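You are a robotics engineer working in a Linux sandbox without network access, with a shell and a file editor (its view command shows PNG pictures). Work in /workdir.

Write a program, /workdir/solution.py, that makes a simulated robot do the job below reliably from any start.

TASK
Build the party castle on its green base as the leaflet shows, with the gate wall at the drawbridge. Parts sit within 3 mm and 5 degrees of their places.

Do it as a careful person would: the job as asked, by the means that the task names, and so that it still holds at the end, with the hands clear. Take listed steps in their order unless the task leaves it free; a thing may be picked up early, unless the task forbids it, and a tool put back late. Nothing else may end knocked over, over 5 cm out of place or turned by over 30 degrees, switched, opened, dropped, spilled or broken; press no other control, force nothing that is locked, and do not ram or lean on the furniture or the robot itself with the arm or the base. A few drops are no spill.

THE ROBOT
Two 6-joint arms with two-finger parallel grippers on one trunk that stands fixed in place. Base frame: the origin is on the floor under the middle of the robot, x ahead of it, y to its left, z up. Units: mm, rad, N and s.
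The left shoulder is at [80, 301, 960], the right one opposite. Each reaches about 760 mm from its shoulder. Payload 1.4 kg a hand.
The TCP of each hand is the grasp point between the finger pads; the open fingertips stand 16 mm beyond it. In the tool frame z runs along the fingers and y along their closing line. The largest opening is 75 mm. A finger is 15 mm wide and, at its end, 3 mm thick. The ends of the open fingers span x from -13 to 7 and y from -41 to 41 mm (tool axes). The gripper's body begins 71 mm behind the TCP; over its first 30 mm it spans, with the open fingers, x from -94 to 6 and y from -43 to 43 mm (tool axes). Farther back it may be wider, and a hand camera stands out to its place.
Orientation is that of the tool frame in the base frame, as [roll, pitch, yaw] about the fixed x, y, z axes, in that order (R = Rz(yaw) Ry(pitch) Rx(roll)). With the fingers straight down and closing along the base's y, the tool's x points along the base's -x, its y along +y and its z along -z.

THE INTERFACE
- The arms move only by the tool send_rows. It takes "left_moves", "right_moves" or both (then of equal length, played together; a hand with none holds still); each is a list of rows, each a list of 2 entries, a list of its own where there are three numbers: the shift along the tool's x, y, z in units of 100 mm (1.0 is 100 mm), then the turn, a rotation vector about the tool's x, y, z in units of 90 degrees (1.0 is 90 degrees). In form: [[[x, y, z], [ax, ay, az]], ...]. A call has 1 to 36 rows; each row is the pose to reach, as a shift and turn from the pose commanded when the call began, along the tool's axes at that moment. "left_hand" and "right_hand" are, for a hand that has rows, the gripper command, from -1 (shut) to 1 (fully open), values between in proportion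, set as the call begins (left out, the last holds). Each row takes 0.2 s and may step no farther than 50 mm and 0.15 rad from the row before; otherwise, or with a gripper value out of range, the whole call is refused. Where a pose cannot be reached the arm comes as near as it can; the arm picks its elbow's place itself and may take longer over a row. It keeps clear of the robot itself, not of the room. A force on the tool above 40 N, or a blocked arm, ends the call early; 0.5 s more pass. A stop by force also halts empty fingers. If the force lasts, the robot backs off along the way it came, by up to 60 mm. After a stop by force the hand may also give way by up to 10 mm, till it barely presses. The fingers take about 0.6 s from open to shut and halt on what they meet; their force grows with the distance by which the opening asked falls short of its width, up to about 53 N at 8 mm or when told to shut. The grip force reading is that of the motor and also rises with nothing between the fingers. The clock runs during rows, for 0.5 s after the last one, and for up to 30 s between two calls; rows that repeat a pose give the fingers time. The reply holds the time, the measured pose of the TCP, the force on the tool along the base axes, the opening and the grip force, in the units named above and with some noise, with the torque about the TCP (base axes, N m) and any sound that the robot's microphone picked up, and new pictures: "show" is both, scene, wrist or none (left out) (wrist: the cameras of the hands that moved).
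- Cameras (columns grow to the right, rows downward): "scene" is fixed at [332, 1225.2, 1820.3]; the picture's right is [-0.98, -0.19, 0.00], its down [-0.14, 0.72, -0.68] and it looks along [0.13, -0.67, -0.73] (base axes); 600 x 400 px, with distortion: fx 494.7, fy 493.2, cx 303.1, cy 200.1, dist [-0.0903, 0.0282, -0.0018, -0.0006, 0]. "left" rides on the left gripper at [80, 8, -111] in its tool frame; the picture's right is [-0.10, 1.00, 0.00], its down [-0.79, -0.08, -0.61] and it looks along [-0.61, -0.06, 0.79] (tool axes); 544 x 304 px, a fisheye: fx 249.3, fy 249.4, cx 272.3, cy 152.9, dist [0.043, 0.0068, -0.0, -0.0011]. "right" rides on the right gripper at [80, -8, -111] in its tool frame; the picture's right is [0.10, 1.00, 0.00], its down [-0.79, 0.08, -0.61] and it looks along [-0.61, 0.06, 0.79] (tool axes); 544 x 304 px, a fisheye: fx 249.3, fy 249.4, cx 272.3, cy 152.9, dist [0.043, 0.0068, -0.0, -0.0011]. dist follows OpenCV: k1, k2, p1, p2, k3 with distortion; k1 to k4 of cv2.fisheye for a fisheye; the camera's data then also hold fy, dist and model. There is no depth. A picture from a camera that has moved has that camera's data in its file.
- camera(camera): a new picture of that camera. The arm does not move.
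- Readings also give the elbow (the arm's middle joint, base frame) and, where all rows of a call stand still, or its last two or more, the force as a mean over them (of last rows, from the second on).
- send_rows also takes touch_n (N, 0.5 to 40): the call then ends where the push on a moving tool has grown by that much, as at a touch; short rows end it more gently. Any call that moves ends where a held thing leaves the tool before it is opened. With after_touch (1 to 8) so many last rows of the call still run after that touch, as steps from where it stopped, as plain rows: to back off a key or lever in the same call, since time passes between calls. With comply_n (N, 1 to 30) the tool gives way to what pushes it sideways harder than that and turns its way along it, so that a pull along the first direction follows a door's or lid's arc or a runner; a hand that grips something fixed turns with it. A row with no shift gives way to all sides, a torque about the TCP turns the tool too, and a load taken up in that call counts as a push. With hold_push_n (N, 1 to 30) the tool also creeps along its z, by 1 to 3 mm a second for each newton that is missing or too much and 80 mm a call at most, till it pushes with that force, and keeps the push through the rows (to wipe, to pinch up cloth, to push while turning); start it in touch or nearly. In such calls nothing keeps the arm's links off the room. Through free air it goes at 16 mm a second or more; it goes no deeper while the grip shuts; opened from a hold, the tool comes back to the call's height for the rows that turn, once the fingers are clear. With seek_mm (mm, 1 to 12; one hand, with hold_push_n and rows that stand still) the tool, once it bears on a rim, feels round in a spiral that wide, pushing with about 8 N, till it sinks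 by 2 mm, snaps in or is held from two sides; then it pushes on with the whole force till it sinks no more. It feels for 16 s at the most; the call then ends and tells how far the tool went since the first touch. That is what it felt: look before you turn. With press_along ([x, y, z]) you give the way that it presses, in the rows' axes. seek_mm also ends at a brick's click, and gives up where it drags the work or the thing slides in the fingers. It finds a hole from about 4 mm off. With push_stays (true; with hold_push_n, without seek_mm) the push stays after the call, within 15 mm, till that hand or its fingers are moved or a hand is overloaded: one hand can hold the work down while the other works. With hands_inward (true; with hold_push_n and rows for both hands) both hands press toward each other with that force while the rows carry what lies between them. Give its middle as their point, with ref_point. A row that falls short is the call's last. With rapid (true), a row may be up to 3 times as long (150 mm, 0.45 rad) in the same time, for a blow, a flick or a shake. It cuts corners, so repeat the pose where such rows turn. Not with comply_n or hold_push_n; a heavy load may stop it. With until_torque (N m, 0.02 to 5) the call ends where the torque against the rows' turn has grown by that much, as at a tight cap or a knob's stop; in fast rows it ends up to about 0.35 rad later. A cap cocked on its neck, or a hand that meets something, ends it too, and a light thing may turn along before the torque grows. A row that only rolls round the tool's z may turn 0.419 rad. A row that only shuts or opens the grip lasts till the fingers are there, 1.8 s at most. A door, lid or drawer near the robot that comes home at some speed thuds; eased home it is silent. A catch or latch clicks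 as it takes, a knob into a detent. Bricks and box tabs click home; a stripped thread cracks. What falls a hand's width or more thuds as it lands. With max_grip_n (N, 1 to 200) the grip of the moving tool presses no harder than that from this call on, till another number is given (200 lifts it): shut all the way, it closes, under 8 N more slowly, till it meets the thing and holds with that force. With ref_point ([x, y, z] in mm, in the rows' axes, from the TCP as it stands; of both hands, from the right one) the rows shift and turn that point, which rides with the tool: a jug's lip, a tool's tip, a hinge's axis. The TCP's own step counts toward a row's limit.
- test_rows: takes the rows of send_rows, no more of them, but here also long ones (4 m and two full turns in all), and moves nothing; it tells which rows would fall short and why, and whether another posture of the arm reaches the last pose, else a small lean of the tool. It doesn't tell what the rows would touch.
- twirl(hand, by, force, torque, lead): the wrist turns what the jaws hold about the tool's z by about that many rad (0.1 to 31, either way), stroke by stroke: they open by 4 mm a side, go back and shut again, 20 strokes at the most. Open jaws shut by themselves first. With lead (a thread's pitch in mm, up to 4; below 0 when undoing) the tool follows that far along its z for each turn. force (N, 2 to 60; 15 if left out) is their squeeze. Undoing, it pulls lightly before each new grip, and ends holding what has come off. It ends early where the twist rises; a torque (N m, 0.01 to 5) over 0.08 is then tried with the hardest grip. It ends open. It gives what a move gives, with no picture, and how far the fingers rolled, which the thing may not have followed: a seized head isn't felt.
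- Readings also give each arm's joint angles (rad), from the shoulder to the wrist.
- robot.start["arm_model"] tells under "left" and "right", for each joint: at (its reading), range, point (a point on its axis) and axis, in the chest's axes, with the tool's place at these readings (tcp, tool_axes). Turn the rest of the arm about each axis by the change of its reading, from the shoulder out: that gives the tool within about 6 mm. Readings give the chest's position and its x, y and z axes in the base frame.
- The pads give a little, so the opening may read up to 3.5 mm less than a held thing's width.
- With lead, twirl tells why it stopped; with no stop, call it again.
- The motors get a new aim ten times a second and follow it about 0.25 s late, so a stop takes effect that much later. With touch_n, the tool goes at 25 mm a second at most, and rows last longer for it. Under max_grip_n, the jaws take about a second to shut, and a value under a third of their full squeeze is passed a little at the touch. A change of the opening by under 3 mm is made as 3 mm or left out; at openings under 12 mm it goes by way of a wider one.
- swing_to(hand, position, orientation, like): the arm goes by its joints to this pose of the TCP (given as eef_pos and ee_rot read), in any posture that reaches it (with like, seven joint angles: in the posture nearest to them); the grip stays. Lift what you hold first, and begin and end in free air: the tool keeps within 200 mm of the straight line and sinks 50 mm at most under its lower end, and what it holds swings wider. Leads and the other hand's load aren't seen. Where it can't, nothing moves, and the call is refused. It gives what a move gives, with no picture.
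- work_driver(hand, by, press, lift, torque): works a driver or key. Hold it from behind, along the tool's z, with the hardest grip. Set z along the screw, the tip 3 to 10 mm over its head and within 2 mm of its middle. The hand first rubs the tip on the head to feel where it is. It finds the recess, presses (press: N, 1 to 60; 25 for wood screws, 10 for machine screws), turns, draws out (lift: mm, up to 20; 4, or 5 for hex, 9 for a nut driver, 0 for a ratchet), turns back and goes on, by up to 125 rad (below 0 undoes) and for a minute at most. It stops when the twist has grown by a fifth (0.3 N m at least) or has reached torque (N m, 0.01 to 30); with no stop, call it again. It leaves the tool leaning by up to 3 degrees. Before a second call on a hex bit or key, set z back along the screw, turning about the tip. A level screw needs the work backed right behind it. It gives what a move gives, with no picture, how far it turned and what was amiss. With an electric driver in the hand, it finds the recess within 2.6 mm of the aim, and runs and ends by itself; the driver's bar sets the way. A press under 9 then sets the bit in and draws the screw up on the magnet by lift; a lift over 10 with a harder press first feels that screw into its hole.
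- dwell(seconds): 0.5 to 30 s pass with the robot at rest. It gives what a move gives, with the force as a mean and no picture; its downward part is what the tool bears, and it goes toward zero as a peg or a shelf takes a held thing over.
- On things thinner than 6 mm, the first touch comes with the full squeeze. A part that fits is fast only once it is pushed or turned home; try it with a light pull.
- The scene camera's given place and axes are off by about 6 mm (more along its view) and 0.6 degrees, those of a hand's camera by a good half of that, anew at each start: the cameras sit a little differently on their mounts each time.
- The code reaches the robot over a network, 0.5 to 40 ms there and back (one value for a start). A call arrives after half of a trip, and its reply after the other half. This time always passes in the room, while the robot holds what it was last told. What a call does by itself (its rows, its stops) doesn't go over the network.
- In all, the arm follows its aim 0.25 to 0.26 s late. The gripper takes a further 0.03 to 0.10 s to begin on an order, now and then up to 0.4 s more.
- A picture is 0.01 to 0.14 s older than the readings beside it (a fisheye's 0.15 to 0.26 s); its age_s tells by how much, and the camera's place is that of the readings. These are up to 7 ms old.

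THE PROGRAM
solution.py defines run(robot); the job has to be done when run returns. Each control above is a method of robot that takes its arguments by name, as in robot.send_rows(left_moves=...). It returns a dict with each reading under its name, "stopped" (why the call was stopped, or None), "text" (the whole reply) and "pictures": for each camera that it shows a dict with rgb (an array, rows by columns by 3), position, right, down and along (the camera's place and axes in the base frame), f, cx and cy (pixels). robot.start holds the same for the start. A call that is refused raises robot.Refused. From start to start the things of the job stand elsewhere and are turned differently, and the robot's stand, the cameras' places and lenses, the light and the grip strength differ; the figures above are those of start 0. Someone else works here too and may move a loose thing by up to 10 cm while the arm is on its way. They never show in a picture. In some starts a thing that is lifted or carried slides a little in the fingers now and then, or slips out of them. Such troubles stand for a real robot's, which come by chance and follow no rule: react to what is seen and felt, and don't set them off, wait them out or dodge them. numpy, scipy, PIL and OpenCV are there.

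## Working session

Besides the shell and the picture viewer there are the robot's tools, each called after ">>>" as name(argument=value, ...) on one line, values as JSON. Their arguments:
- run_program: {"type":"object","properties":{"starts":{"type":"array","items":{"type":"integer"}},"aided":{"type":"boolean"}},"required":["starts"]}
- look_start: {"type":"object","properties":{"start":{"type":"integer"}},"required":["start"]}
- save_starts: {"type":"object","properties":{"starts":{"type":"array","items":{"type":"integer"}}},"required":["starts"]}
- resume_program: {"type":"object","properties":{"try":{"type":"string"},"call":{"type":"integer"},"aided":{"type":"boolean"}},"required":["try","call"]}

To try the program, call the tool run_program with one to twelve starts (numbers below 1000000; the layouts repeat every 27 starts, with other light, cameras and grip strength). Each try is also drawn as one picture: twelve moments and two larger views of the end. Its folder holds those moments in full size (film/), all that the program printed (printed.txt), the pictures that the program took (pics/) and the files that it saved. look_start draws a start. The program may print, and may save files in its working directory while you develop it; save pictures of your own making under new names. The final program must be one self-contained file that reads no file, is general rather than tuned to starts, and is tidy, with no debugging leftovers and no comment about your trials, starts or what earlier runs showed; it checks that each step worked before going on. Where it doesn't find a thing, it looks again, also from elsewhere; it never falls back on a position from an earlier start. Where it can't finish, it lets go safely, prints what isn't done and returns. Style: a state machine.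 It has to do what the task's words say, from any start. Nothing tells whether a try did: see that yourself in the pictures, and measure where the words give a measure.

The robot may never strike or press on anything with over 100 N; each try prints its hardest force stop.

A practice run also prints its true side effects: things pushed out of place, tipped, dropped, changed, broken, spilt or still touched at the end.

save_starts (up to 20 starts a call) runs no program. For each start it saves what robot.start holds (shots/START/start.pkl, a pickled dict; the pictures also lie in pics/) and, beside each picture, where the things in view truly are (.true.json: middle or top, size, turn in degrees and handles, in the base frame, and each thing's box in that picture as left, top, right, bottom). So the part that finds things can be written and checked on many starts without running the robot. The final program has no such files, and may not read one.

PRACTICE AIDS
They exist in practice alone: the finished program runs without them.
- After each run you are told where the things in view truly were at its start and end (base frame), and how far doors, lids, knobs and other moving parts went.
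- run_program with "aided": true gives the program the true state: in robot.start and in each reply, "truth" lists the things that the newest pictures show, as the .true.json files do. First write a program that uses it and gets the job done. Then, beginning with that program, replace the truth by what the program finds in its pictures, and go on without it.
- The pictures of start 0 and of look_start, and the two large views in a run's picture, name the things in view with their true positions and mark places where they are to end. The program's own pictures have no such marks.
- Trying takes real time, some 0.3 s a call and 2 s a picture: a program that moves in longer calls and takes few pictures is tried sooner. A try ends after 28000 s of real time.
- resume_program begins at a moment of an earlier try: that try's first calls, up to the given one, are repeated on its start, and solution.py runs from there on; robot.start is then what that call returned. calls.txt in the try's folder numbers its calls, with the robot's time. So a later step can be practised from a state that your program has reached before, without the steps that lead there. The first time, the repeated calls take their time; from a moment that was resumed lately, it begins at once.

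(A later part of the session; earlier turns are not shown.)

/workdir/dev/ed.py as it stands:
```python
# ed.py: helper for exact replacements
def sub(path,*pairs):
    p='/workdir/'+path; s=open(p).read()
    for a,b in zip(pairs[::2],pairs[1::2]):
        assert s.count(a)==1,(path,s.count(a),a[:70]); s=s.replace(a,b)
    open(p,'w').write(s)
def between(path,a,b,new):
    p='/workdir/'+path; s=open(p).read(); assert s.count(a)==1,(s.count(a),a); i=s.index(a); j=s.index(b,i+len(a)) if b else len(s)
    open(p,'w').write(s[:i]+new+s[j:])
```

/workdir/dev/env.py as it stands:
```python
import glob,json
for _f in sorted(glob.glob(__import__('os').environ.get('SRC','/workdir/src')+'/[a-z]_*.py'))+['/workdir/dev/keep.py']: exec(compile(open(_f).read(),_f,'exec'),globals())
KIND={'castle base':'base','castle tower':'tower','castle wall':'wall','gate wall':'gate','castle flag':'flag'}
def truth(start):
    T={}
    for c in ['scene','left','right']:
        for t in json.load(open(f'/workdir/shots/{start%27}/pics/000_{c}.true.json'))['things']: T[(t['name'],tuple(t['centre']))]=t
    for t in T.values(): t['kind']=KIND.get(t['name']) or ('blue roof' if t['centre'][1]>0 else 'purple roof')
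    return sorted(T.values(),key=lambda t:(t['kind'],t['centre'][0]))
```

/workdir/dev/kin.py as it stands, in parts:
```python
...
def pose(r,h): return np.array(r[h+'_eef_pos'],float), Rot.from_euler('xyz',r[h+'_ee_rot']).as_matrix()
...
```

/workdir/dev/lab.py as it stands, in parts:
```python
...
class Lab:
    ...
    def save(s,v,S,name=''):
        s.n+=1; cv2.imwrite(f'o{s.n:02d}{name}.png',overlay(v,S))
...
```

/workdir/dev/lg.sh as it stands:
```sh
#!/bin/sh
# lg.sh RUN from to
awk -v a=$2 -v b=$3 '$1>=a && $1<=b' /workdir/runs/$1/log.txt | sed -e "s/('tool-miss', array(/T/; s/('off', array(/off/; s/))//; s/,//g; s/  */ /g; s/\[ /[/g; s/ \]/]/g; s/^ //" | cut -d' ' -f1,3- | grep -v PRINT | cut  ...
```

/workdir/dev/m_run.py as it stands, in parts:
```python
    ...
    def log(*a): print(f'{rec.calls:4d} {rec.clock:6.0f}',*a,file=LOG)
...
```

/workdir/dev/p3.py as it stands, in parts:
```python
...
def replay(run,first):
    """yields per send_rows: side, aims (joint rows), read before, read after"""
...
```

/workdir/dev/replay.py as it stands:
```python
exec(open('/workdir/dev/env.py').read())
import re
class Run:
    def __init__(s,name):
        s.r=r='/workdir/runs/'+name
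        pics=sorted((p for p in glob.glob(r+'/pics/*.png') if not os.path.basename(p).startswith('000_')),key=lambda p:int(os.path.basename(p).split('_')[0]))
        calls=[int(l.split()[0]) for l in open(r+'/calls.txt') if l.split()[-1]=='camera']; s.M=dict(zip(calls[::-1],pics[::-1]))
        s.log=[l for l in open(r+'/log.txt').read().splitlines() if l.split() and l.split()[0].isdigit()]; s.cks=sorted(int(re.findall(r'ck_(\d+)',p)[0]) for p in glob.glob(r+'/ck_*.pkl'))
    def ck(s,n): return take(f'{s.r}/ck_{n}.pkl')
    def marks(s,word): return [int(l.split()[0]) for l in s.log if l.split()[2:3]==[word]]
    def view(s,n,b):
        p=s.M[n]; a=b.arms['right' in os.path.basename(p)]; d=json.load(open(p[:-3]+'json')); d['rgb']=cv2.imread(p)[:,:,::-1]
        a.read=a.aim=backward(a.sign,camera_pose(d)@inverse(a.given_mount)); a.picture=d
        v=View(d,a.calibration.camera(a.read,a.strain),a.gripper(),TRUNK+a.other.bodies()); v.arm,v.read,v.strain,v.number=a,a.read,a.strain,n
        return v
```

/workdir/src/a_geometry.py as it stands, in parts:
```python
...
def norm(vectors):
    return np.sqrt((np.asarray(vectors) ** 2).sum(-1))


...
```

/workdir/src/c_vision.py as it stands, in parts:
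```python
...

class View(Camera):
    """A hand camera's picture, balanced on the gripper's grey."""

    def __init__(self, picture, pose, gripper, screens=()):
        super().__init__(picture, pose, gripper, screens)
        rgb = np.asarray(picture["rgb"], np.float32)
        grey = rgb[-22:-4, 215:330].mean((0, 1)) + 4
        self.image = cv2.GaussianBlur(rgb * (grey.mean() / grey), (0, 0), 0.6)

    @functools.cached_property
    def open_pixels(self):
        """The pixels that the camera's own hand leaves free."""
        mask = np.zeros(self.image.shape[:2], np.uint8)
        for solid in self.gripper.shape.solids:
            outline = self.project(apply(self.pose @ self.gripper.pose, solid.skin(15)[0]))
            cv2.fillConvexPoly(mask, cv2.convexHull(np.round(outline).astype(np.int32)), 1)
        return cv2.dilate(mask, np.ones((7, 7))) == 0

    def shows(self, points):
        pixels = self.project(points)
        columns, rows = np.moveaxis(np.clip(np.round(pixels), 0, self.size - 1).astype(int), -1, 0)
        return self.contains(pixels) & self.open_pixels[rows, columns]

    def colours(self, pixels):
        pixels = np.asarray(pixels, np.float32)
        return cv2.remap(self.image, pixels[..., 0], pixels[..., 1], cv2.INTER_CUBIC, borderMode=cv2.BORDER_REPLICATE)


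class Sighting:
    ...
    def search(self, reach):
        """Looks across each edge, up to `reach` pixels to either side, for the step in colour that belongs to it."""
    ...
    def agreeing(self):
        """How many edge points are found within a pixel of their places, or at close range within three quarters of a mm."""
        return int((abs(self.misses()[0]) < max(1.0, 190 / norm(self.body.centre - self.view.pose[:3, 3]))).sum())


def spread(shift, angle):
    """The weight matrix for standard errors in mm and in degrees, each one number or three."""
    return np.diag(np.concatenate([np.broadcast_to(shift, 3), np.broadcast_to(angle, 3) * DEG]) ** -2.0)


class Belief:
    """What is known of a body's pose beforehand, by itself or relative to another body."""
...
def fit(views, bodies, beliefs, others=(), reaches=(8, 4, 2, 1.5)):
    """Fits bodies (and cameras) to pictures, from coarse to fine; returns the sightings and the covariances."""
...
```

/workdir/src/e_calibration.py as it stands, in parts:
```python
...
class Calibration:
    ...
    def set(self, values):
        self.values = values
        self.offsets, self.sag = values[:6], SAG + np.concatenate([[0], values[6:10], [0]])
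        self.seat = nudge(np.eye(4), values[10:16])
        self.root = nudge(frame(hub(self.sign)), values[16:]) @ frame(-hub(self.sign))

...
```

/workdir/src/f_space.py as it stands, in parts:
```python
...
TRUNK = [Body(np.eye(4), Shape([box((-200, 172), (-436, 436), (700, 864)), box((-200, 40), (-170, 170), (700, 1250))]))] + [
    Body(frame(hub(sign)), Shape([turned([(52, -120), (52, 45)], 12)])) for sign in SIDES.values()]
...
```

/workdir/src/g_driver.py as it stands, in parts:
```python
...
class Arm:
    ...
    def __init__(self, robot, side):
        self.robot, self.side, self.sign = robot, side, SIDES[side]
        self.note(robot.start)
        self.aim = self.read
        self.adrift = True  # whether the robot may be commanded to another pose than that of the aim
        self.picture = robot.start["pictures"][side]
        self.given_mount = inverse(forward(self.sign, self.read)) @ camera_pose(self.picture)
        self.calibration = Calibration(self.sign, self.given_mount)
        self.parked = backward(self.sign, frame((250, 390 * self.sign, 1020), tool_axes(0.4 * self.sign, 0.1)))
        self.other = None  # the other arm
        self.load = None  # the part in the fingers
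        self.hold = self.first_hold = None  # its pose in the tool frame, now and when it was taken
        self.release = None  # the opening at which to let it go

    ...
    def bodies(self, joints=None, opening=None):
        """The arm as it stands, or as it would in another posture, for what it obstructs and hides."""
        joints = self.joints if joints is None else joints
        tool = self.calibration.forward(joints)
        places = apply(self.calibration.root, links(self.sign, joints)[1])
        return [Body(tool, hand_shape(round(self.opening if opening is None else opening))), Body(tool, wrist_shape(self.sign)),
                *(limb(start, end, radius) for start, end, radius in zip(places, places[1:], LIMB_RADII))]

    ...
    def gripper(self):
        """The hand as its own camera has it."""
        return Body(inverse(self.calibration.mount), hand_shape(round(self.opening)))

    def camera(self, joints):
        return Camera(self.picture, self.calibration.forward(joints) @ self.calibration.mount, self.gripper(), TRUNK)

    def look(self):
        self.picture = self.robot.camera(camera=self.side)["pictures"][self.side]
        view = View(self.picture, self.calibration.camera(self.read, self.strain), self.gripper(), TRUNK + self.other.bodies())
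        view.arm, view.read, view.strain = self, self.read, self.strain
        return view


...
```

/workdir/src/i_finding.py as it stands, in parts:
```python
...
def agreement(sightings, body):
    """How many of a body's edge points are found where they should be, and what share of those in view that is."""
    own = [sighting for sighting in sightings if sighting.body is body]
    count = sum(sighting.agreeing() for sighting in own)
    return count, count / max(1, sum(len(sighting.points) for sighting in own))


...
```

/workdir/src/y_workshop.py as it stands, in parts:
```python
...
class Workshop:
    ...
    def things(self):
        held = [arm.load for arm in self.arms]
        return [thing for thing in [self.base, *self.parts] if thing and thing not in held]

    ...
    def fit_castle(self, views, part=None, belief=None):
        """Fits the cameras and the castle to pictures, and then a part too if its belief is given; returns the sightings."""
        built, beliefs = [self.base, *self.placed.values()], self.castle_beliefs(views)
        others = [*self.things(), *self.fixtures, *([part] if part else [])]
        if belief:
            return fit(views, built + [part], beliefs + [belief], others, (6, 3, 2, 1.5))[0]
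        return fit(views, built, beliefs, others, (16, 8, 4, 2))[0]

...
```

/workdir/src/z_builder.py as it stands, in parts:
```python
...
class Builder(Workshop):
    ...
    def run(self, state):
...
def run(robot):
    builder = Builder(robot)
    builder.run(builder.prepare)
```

```bash
cd /workdir && dev/lg.sh 059_start295 205 420 175 | grep -v "confirm tower True\|miss \|shake\|castle base" | head -70; echo ...; dev/lg.sh 059_start295 420 1319 150 | awk '{print $2}' | sort | uniq -c
```

```text
216 dip F [-5.8 2.2 0.4]
218 PUSH_HOME
222 grip 62.0 -> 61.7 F [0.2 -0.4 1.6]
223 CHECK_PLACE
225 CHOOSE
225 -> front left tower [537 367 794] left pinch [0. 0. 72.] tilt 23 in part 23 skew 0 open 70.0 rest None cpu 2
225 APPROACH
230 GRASP
239 trim F [-7.1 -1. 1.4]
240 grip 0 -> 43.7 F [-5.5 -0.4 2.3]
242 grip 0 -> 43.7 F [2.2 0.7 -2.8] sag 4.2
243 hold [-0.2 0.4 0.1 0.4 0.2 0.2] 224:233 43.7 true [-2 -1 2] L1 Y-0
243 CHOOSE
243 CARRY
244 POST_OBSERVER
247 LINE_UP
249 hold [-0.6 0.5 -4.2 -0.4 0.5 -0.6] 160:225/200:268 43.7 true [-2 -1 -6] L1 Y1
256 dip F [-0.4 0.7 1.9]
258 PUSH_HOME
262 grip 62.0 -> 61.7 F [1. -0.2 -1.5]
263 CHECK_PLACE
265 CHOOSE
265 -> front right tower [721 564 752] left pinch [0. 0. 28.] tilt 52 in part 142 skew 20 open 75.0 rest (array([400 345 761] dtype=int32) 90) cpu 3
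265 APPROACH
270 GRASP
272 confirm tower False [0. 0. 0. 0. 0. 0.] 23:330/1:229 T[-17.9 -18.3 52.4 -0.3 0.1 -0.4] true [-4 -4 3] L90 Y-35
273 CHOOSE
273 TAKE_STOCK
278 found tower[719 563 752]L90 [('leaflet' [821 367]) ('rack' [518 -243]) ('stand' [532 363])] missing {}
278 CHOOSE
278 -> front right tower [719 563 752] left pinch [0. 0. 28.] tilt 49 in part 135 skew 15 open 75.0 rest (array([400 345 761] dtype=int32) 90) cpu 3
278 APPROACH
281 GRASP
283 confirm tower False [0. 0. 0. 0. 0. 0.] 229:242/74:294 T[-20. -11.9 56. -0.1 -0.3 -0.] true [-3 -2 3] L90 Y22
284 CHOOSE
284 TAKE_STOCK
289 found tower[718 563 752]L90 [('leaflet' [821 367]) ('rack' [518 -243]) ('stand' [532 363])] missing {}
289 CHOOSE
289 -> front right tower [718 563 752] left pinch [0. 0. 28.] tilt 49 in part 135 skew 15 open 75.0 rest (array([400 345 761] dtype=int32) 90) cpu 3
289 APPROACH
292 GRASP
294 confirm tower False [0. 0. 0. 0. 0. 0.] 30:361/2:246 T[-16.4 -15.2 53.8 0.1 -0.3 -0.1] true [-4 -3 4] L90 Y-10
295 CHOOSE
295 TAKE_STOCK
300 found tower[719 562 752]L90 [('leaflet' [821 367]) ('rack' [518 -243]) ('stand' [532 363])] missing {}
300 CHOOSE
300 -> front right tower [719 562 752] left pinch [0. 0. 28.] tilt 49 in part 135 skew 15 open 75.0 rest (array([400 345 761] dtype=int32) 90) cpu 3
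300 APPROACH
303 GRASP
305 confirm tower None [0. 0. 0. 0. 0. 0.] 256:359/29:231 T[-21.5 -17.1 45.9 -0.4 0.9 -0.5] true [-4 -2 4] L90 Y-24
315 trim F [-10.4 -3.8 3.5]
316 grip 0 -> 44.1 F [-3.5 -1. 2.5]
318 grip 0 -> 44.1 F [12. 4.5 -4.3] sag 15.7
319 SLID [-2.6 -1.9 7.2 1. 1. 1.1] 53:60 44.1 true [-2 -2 2] L91 Y2
319 CHOOSE
319 SET_DOWN
320 TROUBLE stopped in row 6 (left hand): the held thing left the tool; the commanded pose is now the measured one 
320 RECOVER
323 CHOOSE
323 INSPECT
328 TRULY MOVED castle tower [645. 480. 761.]
338 seen None 198:235/128:153/103:113/135:164 true [-3 -1 0] L0 Y-0
338 seen back right tower 277:300/147:151/232:301/208:304 [0.3 -0.3 -0. -0. 0.3 0.3] true [-4 -1 0] L0 Y-1
338 seen back left tower 175:214/162:238/17:17/236:303 [0.6 0.2 0.1 -0.3 0.4 -0.3] true [-4 -2 0] L0 Y-0
338 seen front left tower 151:156/268:294/127:140/285:303 [-0.4 0.7 0. -0.2 0.1 0.2] true [-3 -2 0] L0 Y-0
338 CHOOSE
338 TAKE_STOCK
343 found tower[648 482 760]L90 [('leaflet' [821 367]) ('rack' [518 -243]) ('stand' [532 363])] missing {}
343 CHOOSE
343 -> front right tower [648 482 760] left pinch [0. 0. 72.] tilt 45 in part 135 skew 0 open 70.0 rest (array([400 345 761] dtype=int32) 90) cpu 3
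...
     82 ->
     82 APPROACH
    163 CHOOSE
      1 END
      1 FINISH
     81 GRASP
     81 TAKE_STOCK
    162 confirm
     82 found
```

```bash
cd /workdir && dev/lg.sh 059_start306 612 717 170 | head -80
```

```text
613 confirm flag True [1.6 -2.3 0.8 -0.5 0.7 -0.5] 73:107/102:108 T[-5.5 -17.2 51.6 -0.4 -0.9 0.9] true [-55 6 -1] L4 Y1
615 confirm flag True [-0.9 0.6 -0.7 0. -0.2 0.2] 68:105/101:108/101:110 T[-1.1 -6.3 18.1 -0.1 0.5 -0.1] true [-54 6 -1] L4 Y1
617 confirm flag True [0.4 1.1 -0.9 0.3 -0.1 0.2] 70:105/100:108/102:110/92:109 T[0.9 -1.7 4.8 -0.5 -0.2 -0.2] true [-54 5 0] L4 Y0
623 trim F [1.7 -1.4 -3.2]
624 grip 0 -> 4.0 F [7. -1.8 0.]
626 grip 0 -> 4.0 F [0.5 0. -1.5] sag 2.1
626 CHOOSE
626 CARRY
628 POST_OBSERVER
631 LINE_UP
633 castle base 0:0/108:129 [0.2 0.5 -0.1] part 46:50/54:55 cam 1.7 1.7 true [-14 244 -193] L4 Y-161
634 shake_to F [-0.6 -0.3 0.2]
636 castle base 0:0/108:129 [0. 0.3 0.] part 44:49/55:57 cam 1.9 1.8 true [-14 244 -168] L4 Y-160
636 miss [-0.83 2.75 3.73 -1.19 -0.62] h 10.8 hold [-2.3 -0.1 -3.3 -0.6 6.9 1.]
637 shake_to F [-5.5 2.8 -2.3]
639 castle base 0:0/107:129 [0. 0. -0.] part 44:49/49:55 cam 1.9 2.0 true [-16 243 -166] L4 Y-160
639 miss [1.01 1.95 0.24 -0.65 -0.2] h 10.0 hold [-2.2 -0.1 -3.3 -0.6 7. 1.5]
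640 shake [5 6]
642 castle base 0:0/109:130 [-0.2 -0.1 -0.] part 47:49/52:54 cam 2.2 1.9 true [-15 245 -167] L4 Y-160
642 miss [0.21 -0.05 -0.35 -0.49 -0.69] h 10.8 hold [-2.2 -0. -3.5 -0.6 6.8 1.7]
644 dip F [-7. 3.4 -1.]
646 castle base 0:0/108:135 [0.1 0. 0.] part 36:39/44:49 cam 3.4 2.9 off [-0.6 -0.8 18.1 -0. -0.2 -0.3] true [-14 245 -153] L4 Y-160
646 PUSH_HOME
649 castle base 0:0/108:130 [0.3 -0.5 0.1] part 23:26/36:49 cam 2.3 2.4 off [-0.9 -2.4 11.6 -1.8 0. -0.2] true [-14 246 -146] L4 Y-160
652 castle base 0:0/109:128 [0.4 -0.5 0.] part 25:27/33:41 cam 2.4 2.6 off [-0.9 -2.1 10.9 -3.6 1.1 1.4] true [-15 245 -145] L4 Y-162
655 castle base 0:0/110:134 [1.4 -0.8 0.2] part 27:28/33:35 cam 2.6 3.7 off [-0.2 -0.8 11.2 -1.7 -1.4 0.1] true [-19 248 -146] L4 Y-161
655 TROUBLE the back left flag sticks 
655 RECOVER
658 CHOOSE
658 CARRY
659 POST_OBSERVER
662 TRULY MOVED tower roof [532. 21. 766.]
662 LINE_UP
664 ABSENT back left roof 0:66/2:92 [0. -0. 0. 0. 0. -0.] true [54 136 0] L0
664 TROUBLE the castle is not as it was 
664 RECOVER
666 CHOOSE
666 INSPECT
678 seen None 17:30/30:32/72:111/33:73 true [10 5 0] L0 Y0
678 seen front left tower 112:133/167:178/4:13/173:175 [0.1 0.2 0. 0.1 0.1 -0.5] true [11 6 0] L0 Y1
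678 seen front right tower 0:0/0:0/87:159/24:31 [-0.2 0.1 0. 0.2 0.2 0.4] true [10 5 0] L0 Y1
678 seen back right tower 127:130/173:229/63:90/83:130 [0. 0.3 -0.1 -0.1 -0.2 -0.2] true [9 4 0] L0 Y0
678 seen back left tower 216:226/171:171/2:2/181:225 [-0.1 0. -0. 0. -0.2 0.3] true [10 5 0] L0 Y1
678 seen back wall 69:72/15:24/48:48/10:18 [-0.4 -0. 0.1 -0.1 -0.2 0.] true [11 5 0] L0 Y1
678 seen left wall 10:10/23:31/67:67/46:51 [-0.1 -0.5 0.2 -0.3 -0. 0.] true [12 5 0] L0 Y0
678 seen right wall 0:0/6:6/74:77/25:26 [0.1 0.2 -0.1 0. -0.1 0.3] true [9 5 0] L0 Y1
678 seen gate 40:44/23:23/52:71/0:0 [0.5 -0.3 -0.5 0.3 0.2 -0.3] true [10 6 0] L0 Y0
678 seen front right roof 38:38/0:0/84:92/41:41 [0.2 -0.3 -0.1 0.2 0.1 -0.] true [10 6 0] L0
678 seen back right roof 63:74/72:73/43:46/73:73 [-0.6 -0. 0.2 -0.4 0. 0.1] true [10 4 0] L0
678 ABSENT back left roof 0:73/20:72/5:38/16:71 [-0.1 -0. 0.2 0.1 -0. -0.] true [55 137 0] L0
678 seen front left roof 56:56/73:73/55:57/56:70 [-0.1 -0.3 0.3 0.1 -0. -0.1] true [10 6 0] L0
678 CHOOSE
678 CARRY
678 SET_DOWN
681 grip 23.0 -> 22.9 F [-0.3 -1.1 0.8]
683 confirm flag False [0. 0. 0. 0. 0. 0.] 0:130 true [9 -127 -1] L4 Y135
683 CHOOSE
683 TAKE_STOCK
695 found blue roof[521 15 765]L116 flag[420 438 744]L90 [('leaflet' [735 432]) ('rack' [456 -254]) ('stand' [472 356])] missing {}
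695 CHOOSE
695 CHOOSE
695 TAKE_STOCK
705 found blue roof[521 16 768]L116 [('leaflet' [735 432]) ('rack' [456 -254]) ('stand' [472 356])] missing {}
705 CHOOSE
705 CHOOSE
705 TAKE_STOCK
715 found blue roof[520 15 768]L115 [('leaflet' [735 432]) ('rack' [456 -254]) ('stand' [472 356])] missing {}
715 CHOOSE
715 FINISH
717 END placed 11 troubles 2 cpu 116
```

```bash
cd /workdir && dev/lg.sh 059_start295 343 400 175 | head -40; python3 dev/ov.py 059_start295 270 272 281 283 -s 1.4 -n 2
```

```text
343 found tower[648 482 760]L90 [('leaflet' [821 367]) ('rack' [518 -243]) ('stand' [532 363])] missing {}
343 CHOOSE
343 -> front right tower [648 482 760] left pinch [0. 0. 72.] tilt 45 in part 135 skew 0 open 70.0 rest (array([400 345 761] dtype=int32) 90) cpu 3
343 APPROACH
346 GRASP
346 confirm tower True [-1.9 -0.3 -2.5 -0.2 0.4 0.1] 209:215 T[-104.9 2. 176.2 11.8 18.4 -4.] true [-2 -2 3] L90 Y1
348 confirm tower False [0. 0. 0. 0. 0. 0.] 244:248/15:180 T[-19.9 -10.6 50.2 0. 0.3 0.1] true [-2 -2 3] L90 Y1
349 CHOOSE
349 TAKE_STOCK
354 found tower[644 480 768]L82 [('leaflet' [821 367]) ('rack' [518 -243]) ('stand' [532 363])] missing {}
354 CHOOSE
354 -> front right tower [644 480 768] left pinch [0. 0. 56.] tilt 33 in part 112 skew 12 open 75.0 rest (array([530 490 761] dtype=int32) 90) cpu 3
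354 APPROACH
357 GRASP
357 confirm tower True [1.9 1.2 -1.1 -3.6 7.9 -0.3] 219:219 T[-37.9 -27.2 160. -11.4 -8.9 8.6] true [-2 -2 2] L90 Y15
357 TROUBLE no free way for the left arm 
357 RECOVER
357 CHOOSE
357 -> front right tower [647 481 759] left pinch [0. 0. 84.] tilt 44 in part 135 skew 0 open 70.0 rest (array([400 345 761] dtype=int32) 90) cpu 3
357 APPROACH
360 GRASP
360 confirm tower True [-0.3 0.3 -1. -0. -0.2 -0.1] 186:187 T[-109.9 -18.5 168.6 9.3 19. -4.3] true [-2 -2 3] L90 Y5
362 confirm tower False [0. 0. 0. 0. 0. 0.] 173:193/26:211 T[-16.2 -11.3 56.1 0.1 -0.7 0.2] true [-2 -2 3] L90 Y5
363 CHOOSE
363 TAKE_STOCK
368 found tower[646 481 760]L90 [('leaflet' [821 367]) ('rack' [518 -243]) ('stand' [532 363])] missing {}
368 CHOOSE
368 -> front right tower [646 481 760] left pinch [0. 0. 84.] tilt 45 in part 135 skew 0 open 70.0 rest (array([400 345 761] dtype=int32) 90) cpu 3
368 APPROACH
371 GRASP
371 confirm tower True [1.2 1.1 -3.3 0. -0.2 0.] 280:325 T[-129.3 33.4 163.2 3.5 20.8 -6.8] true [-3 -2 3] L90 Y13
373 confirm tower False [0. 0. 0. 0. 0. 0.] 288:339/7:203 T[-16.7 -11.2 52.1 -0.1 -0. -0.1] true [-3 -2 3] L90 Y13
374 CHOOSE
374 TAKE_STOCK
379 found tower[646 481 760]L90 [('leaflet' [821 367]) ('rack' [518 -243]) ('stand' [532 363])] missing {}
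379 CHOOSE
379 -> front right tower [646 481 760] left pinch [0. 0. 84.] tilt 45 in part 135 skew 0 open 70.0 rest (array([400 345 761] dtype=int32) 90) cpu 3
379 APPROACH
382 GRASP
382 confirm tower True [1.6 0.3 -4.3 -0.1 -0. 0.2] 274:322 T[-141.1 37. 166.3 4.8 19.8 2.4] true [-3 -2 4] L90 Y26
no picture 270
no picture 281
```

View /workdir/viz/a.png

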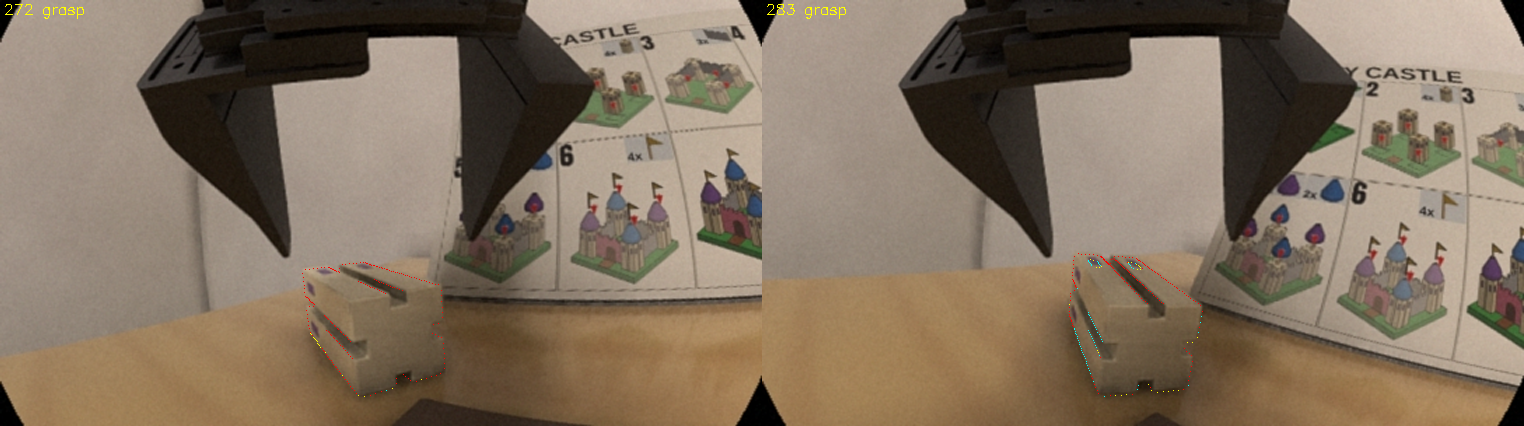

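```bash
cd /workdir && cat > dev/t94.py <<'E'
exec(open('/workdir/dev/replay.py').read())
R=Run(sys.argv[1]); F=pickle.load(open(R.r+'/fits.pkl','rb')); b=R.ck(R.cks[0])
def lg(c): c=np.log(np.asarray(c,float)+4); return np.round([c[0]-c[1],c[2]-c[1]],2)
for n in map(int,sys.argv[2:]):
    f=[x for x in F if x[1]==n]
    if not f: continue
    v=R.view(n,b); raw=cv2.imread(R.M[n])[:,:,::-1]; m=np.zeros(raw.shape[:2],np.uint8)
    cv2.fillConvexPoly(m,cv2.convexHull(f[0][3][:,:2].astype(np.int32)),1); m=cv2.erode(m,np.ones((5,5)))>0
    g=raw[-22:-4,215:330].mean((0,1)); t=np.median(raw[m],0); tb=np.median(v.image[m],0)
    print(n,'grey',g.round(),lg(g),'tower raw',t,lg(t),'balanced',lg(tb),'mean',lg(raw.mean((0,1))),'look',v.pose[:3,2].round(1))
E
python3 dev/t94.py 059_start295 230 232 234 272 281 283 294 305 307 346 348 360 362 373
```

```text
232 grey [24. 20. 17.] [ 0.14 -0.15] tower raw [102.  88.  70.] [ 0.14 -0.22] balanced [ 0.01 -0.08] mean [ 0.14 -0.26] look [ 0.9 -0.1 -0.5]
234 grey [26. 22. 18.] [ 0.14 -0.16] tower raw [100.  86.  68.] [ 0.14 -0.22] balanced [ 0.01 -0.07] mean [ 0.15 -0.26] look [ 0.9 -0.1 -0.5]
272 grey [26. 20. 14.] [ 0.23 -0.31] tower raw [117.  99.  75.] [ 0.16 -0.27] balanced [-0.06  0.03] mean [ 0.13 -0.16] look [ 0.8  0.6 -0. ]
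283 grey [27. 21. 15.] [ 0.21 -0.28] tower raw [112.  93.  69.] [ 0.18 -0.28] balanced [-0.03 -0.01] mean [ 0.13 -0.17] look [ 0.8  0.6 -0.1]
294 grey [22. 17. 12.] [ 0.21 -0.29] tower raw [97. 81. 59.] [ 0.17 -0.3 ] balanced [-0.03 -0.02] mean [ 0.13 -0.17] look [ 0.8  0.6 -0.1]
305 grey [25. 19. 14.] [ 0.21 -0.28] tower raw [104.  87.  64.] [ 0.17 -0.29] balanced [-0.02 -0.02] mean [ 0.14 -0.18] look [ 0.8  0.6 -0.1]
307 grey [23. 17. 12.] [ 0.23 -0.28] tower raw [92. 76. 56.] [ 0.18 -0.29] balanced [-0.03 -0.04] mean [ 0.14 -0.18] look [ 0.8  0.6 -0.1]
348 grey [25. 19. 14.] [ 0.22 -0.27] tower raw [110.  94.  73.] [ 0.15 -0.24] balanced [-0.06  0.02] mean [ 0.13 -0.18] look [ 0.9  0.4 -0.1]
362 grey [20. 15. 10.] [ 0.23 -0.3 ] tower raw [104.  89.  69.] [ 0.15 -0.24] balanced [-0.07  0.04] mean [ 0.13 -0.18] look [ 0.9  0.4 -0.1]
373 grey [22. 17. 12.] [ 0.22 -0.29] tower raw [109.  93.  72.] [ 0.15 -0.24] balanced [-0.06  0.04] mean [ 0.13 -0.18] look [ 0.9  0.4 -0.1]
```

```bash
cd /workdir && cat > dev/t95.py <<'E'
exec(open('/workdir/dev/replay.py').read())
def lg(c): c=np.log(np.asarray(c,float)+4); return np.array([c[0]-c[1],c[2]-c[1]])
rows=[]
for ri,r in enumerate(sorted(glob.glob('/workdir/runs/05[789]_start*'))):
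    R=Run(os.path.basename(r)); F=pickle.load(open(R.r+'/fits.pkl','rb'))
    G={}
    for n,p in R.M.items():
        if n<110: G.setdefault('right' in os.path.basename(p),[]).append(lg(cv2.imread(p)[-22:-4,215:330,::-1].mean((0,1))))
    G={k:np.median(v,0) for k,v in G.items()}
    kinds={int(l.split()[0]):l.split()[3] for l in R.log if l.split()[2]=='confirm'}
    done=set()
    for tag,n,side,pts in F:
        if tag!='grasp' or n in done or n not in kinds or n not in R.M or n>900: continue
        done.add(n); k=kinds[n]
        if k not in('tower','wall') or len(pts)<60: continue
        raw=cv2.imread(R.M[n])[:,:,::-1]; m=np.zeros(raw.shape[:2],np.uint8)
        cv2.fillConvexPoly(m,cv2.convexHull(pts[:,:2].astype(np.int32)),1); m=cv2.erode(m,np.ones((9,9)))>0
        m&=raw.sum(2)>150
        if m.sum()<200: continue
        d=json.load(open(R.M[n][:-3]+'json'))
        rows.append([ri,side=='right',k=='wall',d['along'][2],*lg(raw[-22:-4,215:330].mean((0,1))),*G[side=='right'],*lg(np.median(raw[m],0)),d['down'][2]])
rows=np.array(rows,float); np.save('/workdir/dev/wb.npy',rows)
for w in (0,1):
    x=rows[rows[:,2]==w]
    for s in (0,.25,.5,.75,1):
        e=x[:,8:10]-(s*x[:,4:6]+(1-s)*x[:,6:8])
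        print('wall' if w else 'tower',len(x),'own share',s,'mean',e.mean(0).round(3),'std',e.std(0).round(3),'pct',np.percentile(e[:,0],[1,99]).round(2),np.percentile(e[:,1],[1,99]).round(2))
for lo,hi in((-1.1,-.9),(-.9,-.7),(-.7,-.5),(-.5,-.3),(-.3,.5)):
    x=rows[(rows[:,3]>lo)&(rows[:,3]<=hi)]; print(lo,hi,len(x),(x[:,4:6]-x[:,6:8]).mean(0).round(3),(x[:,4:6]-x[:,6:8]).std(0).round(3))
E
python3 dev/t95.py
```

```text
tower 528 own share 0 mean [ 0.06 -0.16] std [0.02 0.04] pct [0.01 0.1 ] [-0.24 -0.07]
tower 528 own share 0.25 mean [ 0.05 -0.15] std [0.02 0.04] pct [-0.   0.1] [-0.24 -0.07]
tower 528 own share 0.5 mean [ 0.05 -0.14] std [0.03 0.05] pct [-0.02  0.1 ] [-0.23 -0.04]
tower 528 own share 0.75 mean [ 0.04 -0.13] std [0.03 0.06] pct [-0.05  0.09] [-0.22  0.  ]
tower 528 own share 1 mean [ 0.04 -0.12] std [0.04 0.07] pct [-0.07  0.09] [-0.22  0.05]
wall 111 own share 0 mean [ 0.02 -0.  ] std [0.02 0.03] pct [-0.04  0.06] [-0.07  0.06]
wall 111 own share 0.25 mean [0.02 0.01] std [0.02 0.03] pct [-0.04  0.05] [-0.05  0.08]
wall 111 own share 0.5 mean [0.01 0.01] std [0.02 0.03] pct [-0.05  0.05] [-0.05  0.1 ]
wall 111 own share 0.75 mean [0.   0.02] std [0.03 0.04] pct [-0.06  0.04] [-0.05  0.12]
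wall 111 own share 1 mean [-0.01  0.03] std [0.03 0.04] pct [-0.08  0.05] [-0.04  0.14]
-1.1 -0.9 39 [-0. -0.] [0.01 0.01]
-0.9 -0.7 19 [0. 0.] [0.01 0.01]
-0.7 -0.5 188 [ 0.01 -0.02] [0.02 0.03]
-0.5 -0.3 253 [ 0.01 -0.02] [0.02 0.03]
-0.3 0.5 140 [ 0.06 -0.1 ] [0.04 0.07]
```

```bash
cd /workdir && python3 - <<'E'
exec(open('dev/ed.py').read())
sub('src/c_vision.py','''class View(Camera):
    """A hand camera's picture, balanced on the gripper's grey."""

    def __init__(self, picture, pose, gripper, screens=()):
        super().__init__(picture, pose, gripper, screens)
        rgb = np.asarray(picture["rgb"], np.float32)
        grey = rgb[-22:-4, 215:330].mean((0, 1)) + 4
        self.image = cv2.GaussianBlur(rgb * (grey.mean() / grey), (0, 0), 0.6)
''','''def colour_cast(picture):
    """How strongly red, green and blue show on the gripper's grey."""
    grey = np.asarray(picture["rgb"])[-22:-4, 215:330].mean((0, 1)) + 4
    return grey / grey.mean()


class View(Camera):
    """A hand camera's picture, with its colour cast taken out."""

    def __init__(self, picture, pose, gripper, screens, cast):
        super().__init__(picture, pose, gripper, screens)
        self.image = cv2.GaussianBlur((picture["rgb"] / cast).astype(np.float32), (0, 0), 0.6)
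''')
sub('src/g_driver.py','''        self.given_mount =''','''        self.casts = [colour_cast(self.picture)]
        self.given_mount =''')
sub('src/g_driver.py','''        view = View(self.picture, self.calibration.camera(self.read, self.strain), self.gripper(), TRUNK + self.other.bodies())
''','''        if self.picture["along"][2] < -0.3:  # in a level view the table's glow tints the gripper
            self.casts.append(colour_cast(self.picture))
        view = View(self.picture, self.calibration.camera(self.read, self.strain), self.gripper(), TRUNK + self.other.bodies(),
                    np.median(self.casts, 0))
''')
sub('dev/replay.py','''        v=View(d,a.calibration.camera(a.read,a.strain),a.gripper(),TRUNK+a.other.bodies());''','''        v=View(d,a.calibration.camera(a.read,a.strain),a.gripper(),TRUNK+a.other.bodies(),colour_cast(d) if own else s.cast(a.side));''')
sub('dev/replay.py','''    def view(s,n,b):''','''    @functools.lru_cache(None)
    def cast(s,side):
        P=[p for n,p in s.M.items() if n<200 and side in os.path.basename(p) and json.load(open(p[:-3]+'json'))['along'][2]<-.3]
        return np.median([colour_cast({'rgb':cv2.imread(p)[:,:,::-1]}) for p in P],0)
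    def view(s,n,b,own=False):''')
E
cat dev/env.py | head -20; cat > dev/t96.py <<'E'
exec(open('/workdir/dev/replay.py').read())
# agreement under the two colour balances
res=collections.defaultdict(list)
for r in sorted(glob.glob('/workdir/runs/'+sys.argv[1]+'_start*')):
    R=Run(os.path.basename(r))
    for l0 in R.marks('GRASP')[:22]:
        c=max(k for k in R.cks if k<=l0); b=R.ck(c)
        line=[l for l in R.log if int(l.split()[0])==c and '->' in l and 'pinch' in l]
        if not line: continue
        pos=np.array(re.search(r'\[(.*?)\]',line[-1]).group(1).split(),float); p=min(b.parts,key=lambda q:norm(q.centre-pos)); p0=p.pose
        ns=[n for n in sorted(R.M) if l0<n<=l0+6][:3]
        conf=[int(l.split()[0]) for l in R.log if l.split()[2]=='confirm']
        for n in ns:
            if n not in conf: continue
            out=[]
            for own in (1,0):
                a=b.arms['right' in os.path.basename(R.M[n])]; a.opening=float(re.search(r'open (\S+)',line[-1]).group(1))
                p.pose=p0; v=R.view(n,b,own); S=fit([v],[p],[Belief(p,spread(6,4))],b.things()+b.fixtures,(16,10,5,2.5,1.5))[0]
                out.append(agreement(S,p)[1])
            if max(out)>.45: res['g '+p.kind].append(out)
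    for n0 in R.marks('CHECK_PLACE')[3::2]:
        if n0+2 not in R.cks: continue
        for n in (n0+1,n0+2):
            out={}
            for own in (1,0):
                b=R.ck(n0+2); v=R.view(n,b,own); S=b.fit_castle([v])
                for s in S:
                    if len(s.points)>40: out.setdefault((s.body.kind,tuple(np.int32(s.body.centre/30))),[]).append(s.agreeing()/len(s.points))
            for (k,_),o in out.items():
                if len(o)==2: res['c '+k].append(o)
for k,v in sorted(res.items()):
    v=np.array(v); print(f'{k:14s}',len(v),'mean',v.mean(0).round(3),'p5',np.percentile(v,5,axis=0).round(2),'min',v.min(0).round(2),'worse/better by .15:',(v[:,1]<v[:,0]-.15).sum(),(v[:,1]>v[:,0]+.15).sum())
E
(time python3 dev/t96.py 059 > /tmp/a.txt) 2>&1 | grep real & python3 dev/t96.py 058 > /tmp/b.txt; wait; cat /tmp/a.txt /tmp/b.txt
```

```text
import glob,json
for _f in sorted(glob.glob(__import__('os').environ.get('SRC','/workdir/src')+'/[a-z]_*.py'))+['/workdir/dev/keep.py']: exec(compile(open(_f).read(),_f,'exec'),globals())
KIND={'castle base':'base','castle tower':'tower','castle wall':'wall','gate wall':'gate','castle flag':'flag'}
def truth(start):
    T={}
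    for c in ['scene','left','right']:
        for t in json.load(open(f'/workdir/shots/{start%27}/pics/000_{c}.true.json'))['things']: T[(t['name'],tuple(t['centre']))]=t
    for t in T.values(): t['kind']=KIND.get(t['name']) or ('blue roof' if t['centre'][1]>0 else 'purple roof')
    return sorted(T.values(),key=lambda t:(t['kind'],t['centre'][0]))
real	2m4.770s
c base         97 mean [0.77 0.77] p5 [0.64 0.65] min [0.34 0.34] worse/better by .15: 0 1
c blue roof    108 mean [0.93 0.93] p5 [0.81 0.82] min [0.76 0.72] worse/better by .15: 0 0
c flag         96 mean [0.8  0.81] p5 [0.54 0.56] min [0.39 0.39] worse/better by .15: 0 1
c gate         49 mean [0.67 0.67] p5 [0.44 0.44] min [0.37 0.35] worse/better by .15: 0 0
c purple roof  98 mean [0.92 0.91] p5 [0.82 0.82] min [0.7  0.73] worse/better by .15: 0 0
c tower        430 mean [0.88 0.88] p5 [0.66 0.66] min [0.3  0.23] worse/better by .15: 0 2
c wall         175 mean [0.85 0.85] p5 [0.54 0.55] min [0.24 0.31] worse/better by .15: 0 2
g blue roof    69 mean [0.96 0.96] p5 [0.9 0.9] min [0.75 0.79] worse/better by .15: 0 0
g flag         123 mean [0.83 0.83] p5 [0.59 0.61] min [0.47 0.36] worse/better by .15: 1 1
g gate         33 mean [0.96 0.94] p5 [0.88 0.81] min [0.87 0.75] worse/better by .15: 1 0
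g purple roof  67 mean [0.93 0.93] p5 [0.78 0.76] min [0.56 0.68] worse/better by .15: 0 1
g tower        183 mean [0.84 0.93] p5 [0.16 0.8 ] min [0.02 0.67] worse/better by .15: 0 31
g wall         102 mean [0.94 0.95] p5 [0.74 0.79] min [0.29 0.53] worse/better by .15: 0 3
c base         94 mean [0.75 0.75] p5 [0.58 0.57] min [0.53 0.51] worse/better by .15: 0 0
c blue roof    130 mean [0.93 0.93] p5 [0.85 0.84] min [0.8  0.79] worse/better by .15: 0 0
c flag         114 mean [0.83 0.83] p5 [0.59 0.6 ] min [0.4  0.46] worse/better by .15: 0 0
c gate         52 mean [0.76 0.76] p5 [0.53 0.51] min [0.46 0.47] worse/better by .15: 1 2
c purple roof  125 mean [0.91 0.91] p5 [0.8 0.8] min [0.61 0.64] worse/better by .15: 0 0
c tower        494 mean [0.88 0.88] p5 [0.65 0.66] min [0.35 0.34] worse/better by .15: 0 2
c wall         206 mean [0.82 0.82] p5 [0.5 0.5] min [0.12 0.14] worse/better by .15: 0 0
g blue roof    74 mean [0.96 0.96] p5 [0.9  0.89] min [0.86 0.87] worse/better by .15: 0 0
g flag         143 mean [0.81 0.8 ] p5 [0.57 0.6 ] min [0.41 0.47] worse/better by .15: 1 2
g gate         36 mean [0.97 0.96] p5 [0.91 0.85] min [0.81 0.81] worse/better by .15: 0 0
g purple roof  72 mean [0.94 0.94] p5 [0.83 0.83] min [0.78 0.78] worse/better by .15: 0 0
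g tower        162 mean [0.93 0.93] p5 [0.84 0.84] min [0.49 0.47] worse/better by .15: 0 0
g wall         108 mean [0.97 0.96] p5 [0.9  0.88] min [0.78 0.77] worse/better by .15: 1 0
```

```bash
cd /workdir && dev/lg.sh 059_start306 606 613 170 | grep -e "->"; python3 dev/ov.py 059_start306 645 646 648 649 654 655 -s 1.4 -n 2
```

```text
606 -> back left flag [565 258 769] left pinch [2. 0. 50.] tilt 33 in part 30 skew 16 open 41.0 rest None cpu 2
```

View /workdir/viz/a.png

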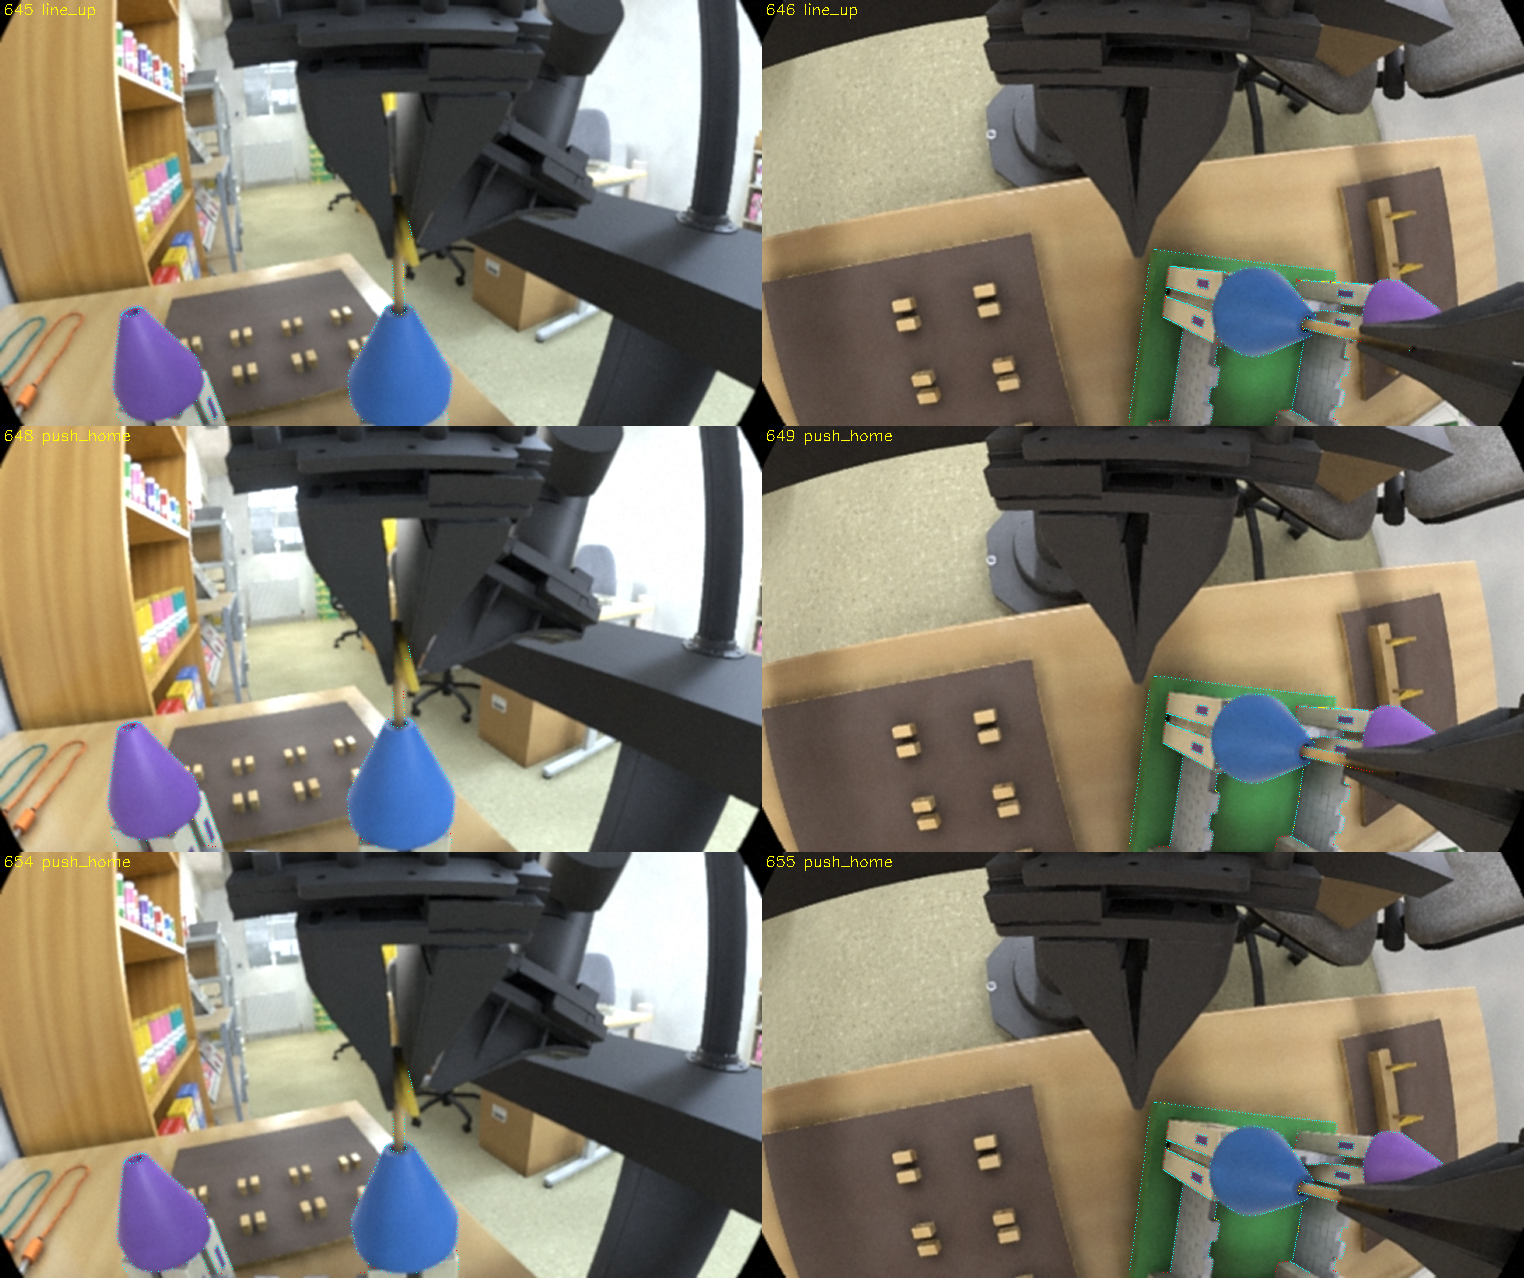

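```bash
cd /workdir && sed -n 1,30p dev/ov.py; python3 - <<'E'
import cv2,numpy as np,subprocess
T=[]
for calls,crop in (("632 635 641 645 648 654","225,90,315,220"),("633 636 642 646 649 655","340,180,544,290")):
    subprocess.run(f"python3 dev/ov.py 059_start306 {calls} -s {2.7 if crop[0]=='2' else 2.4} -n {6 if crop[0]=='2' else 3} -c {crop}",shell=True,cwd='/workdir')
    T.append(cv2.imread('/workdir/viz/a.png'))
w=max(t.shape[1] for t in T)
cv2.imwrite('/workdir/viz/a.png',np.vstack([np.pad(t,((0,0),(0,w-t.shape[1]),(0,0))) for t in T]))
E
```

```text
# ov.py RUN call [call...] [-c crop] : overlays of the fits made on the pictures of these calls
import sys,pickle,glob,cv2,numpy as np
a=sys.argv[1:]; crop=0; cols=2; sc=1.5
for k in('-c','-n','-s'):
    if k in a:
        i=a.index(k); v=float(a[i+1]); del a[i:i+2]
        if k=='-c': crop=int(v)
        elif k=='-n': cols=int(v)
        else: sc=v
r=glob.glob('/workdir/runs/'+a[0])[0]; F=pickle.load(open(r+'/fits.pkl','rb')); ims=[]
import os
pics=sorted((p for p in glob.glob(r+'/pics/*.png') if not os.path.basename(p).startswith('000_')),key=lambda p:int(os.path.basename(p).split('_')[0]))
calls=[int(l.split()[0]) for l in open(r+'/calls.txt') if l.split()[-1]=='camera']; M=dict(zip(calls[::-1],pics[::-1]))
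for n in map(int,a[1:]):
    p=[M[n]] if n in M else []
    if not p: print('no picture',n); continue
    im=cv2.resize(cv2.imread(p[0]),None,fx=sc,fy=sc,interpolation=cv2.INTER_CUBIC); f=[x for x in F if x[1]==n]; c=np.array(im.shape[1::-1])/2
    if f:
        P=f[-1][3]; c=(np.median(P[:,:2],0)+.5)*sc
        for u,v,e in P:
            x,y=int(round((u+.5)*sc-.5)),int(round((v+.5)*sc-.5)); im[max(y,0):max(y+1+(sc>2),0),max(x,0):max(x+1+(sc>2),0)]=(0,0,255) if np.isnan(e) else (0,255,255) if abs(e)>1 else (255,255,0)
    if crop: im=cv2.getRectSubPix(im,(crop,crop),(int(c[0]),int(c[1])))
    im=im[::-1,::-1].copy(); cv2.putText(im,f'{n} {f[-1][0] if f else ""}',(3,14),0,.5,(0,255,255),1); ims.append(im)
while len(ims)%cols: ims.append(0*ims[0])
cv2.imwrite('/workdir/viz/a.png',np.vstack([np.hstack(ims[i:i+cols]) for i in range(0,len(ims),cols)]))Traceback (most recent call last):
  File "/workdir/dev/ov.py", line 6, in <module>
    i=a.index(k); v=float(a[i+1]); del a[i:i+2]
                    ~~~~~^^^^^^^^
ValueError: could not convert string to float: '225,90,315,220'
Traceback (most recent call last):
  File "/workdir/dev/ov.py", line 6, in <module>
    i=a.index(k); v=float(a[i+1]); del a[i:i+2]
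                    ~~~~~^^^^^^^^
ValueError: could not convert string to float: '340,180,544,290'
```

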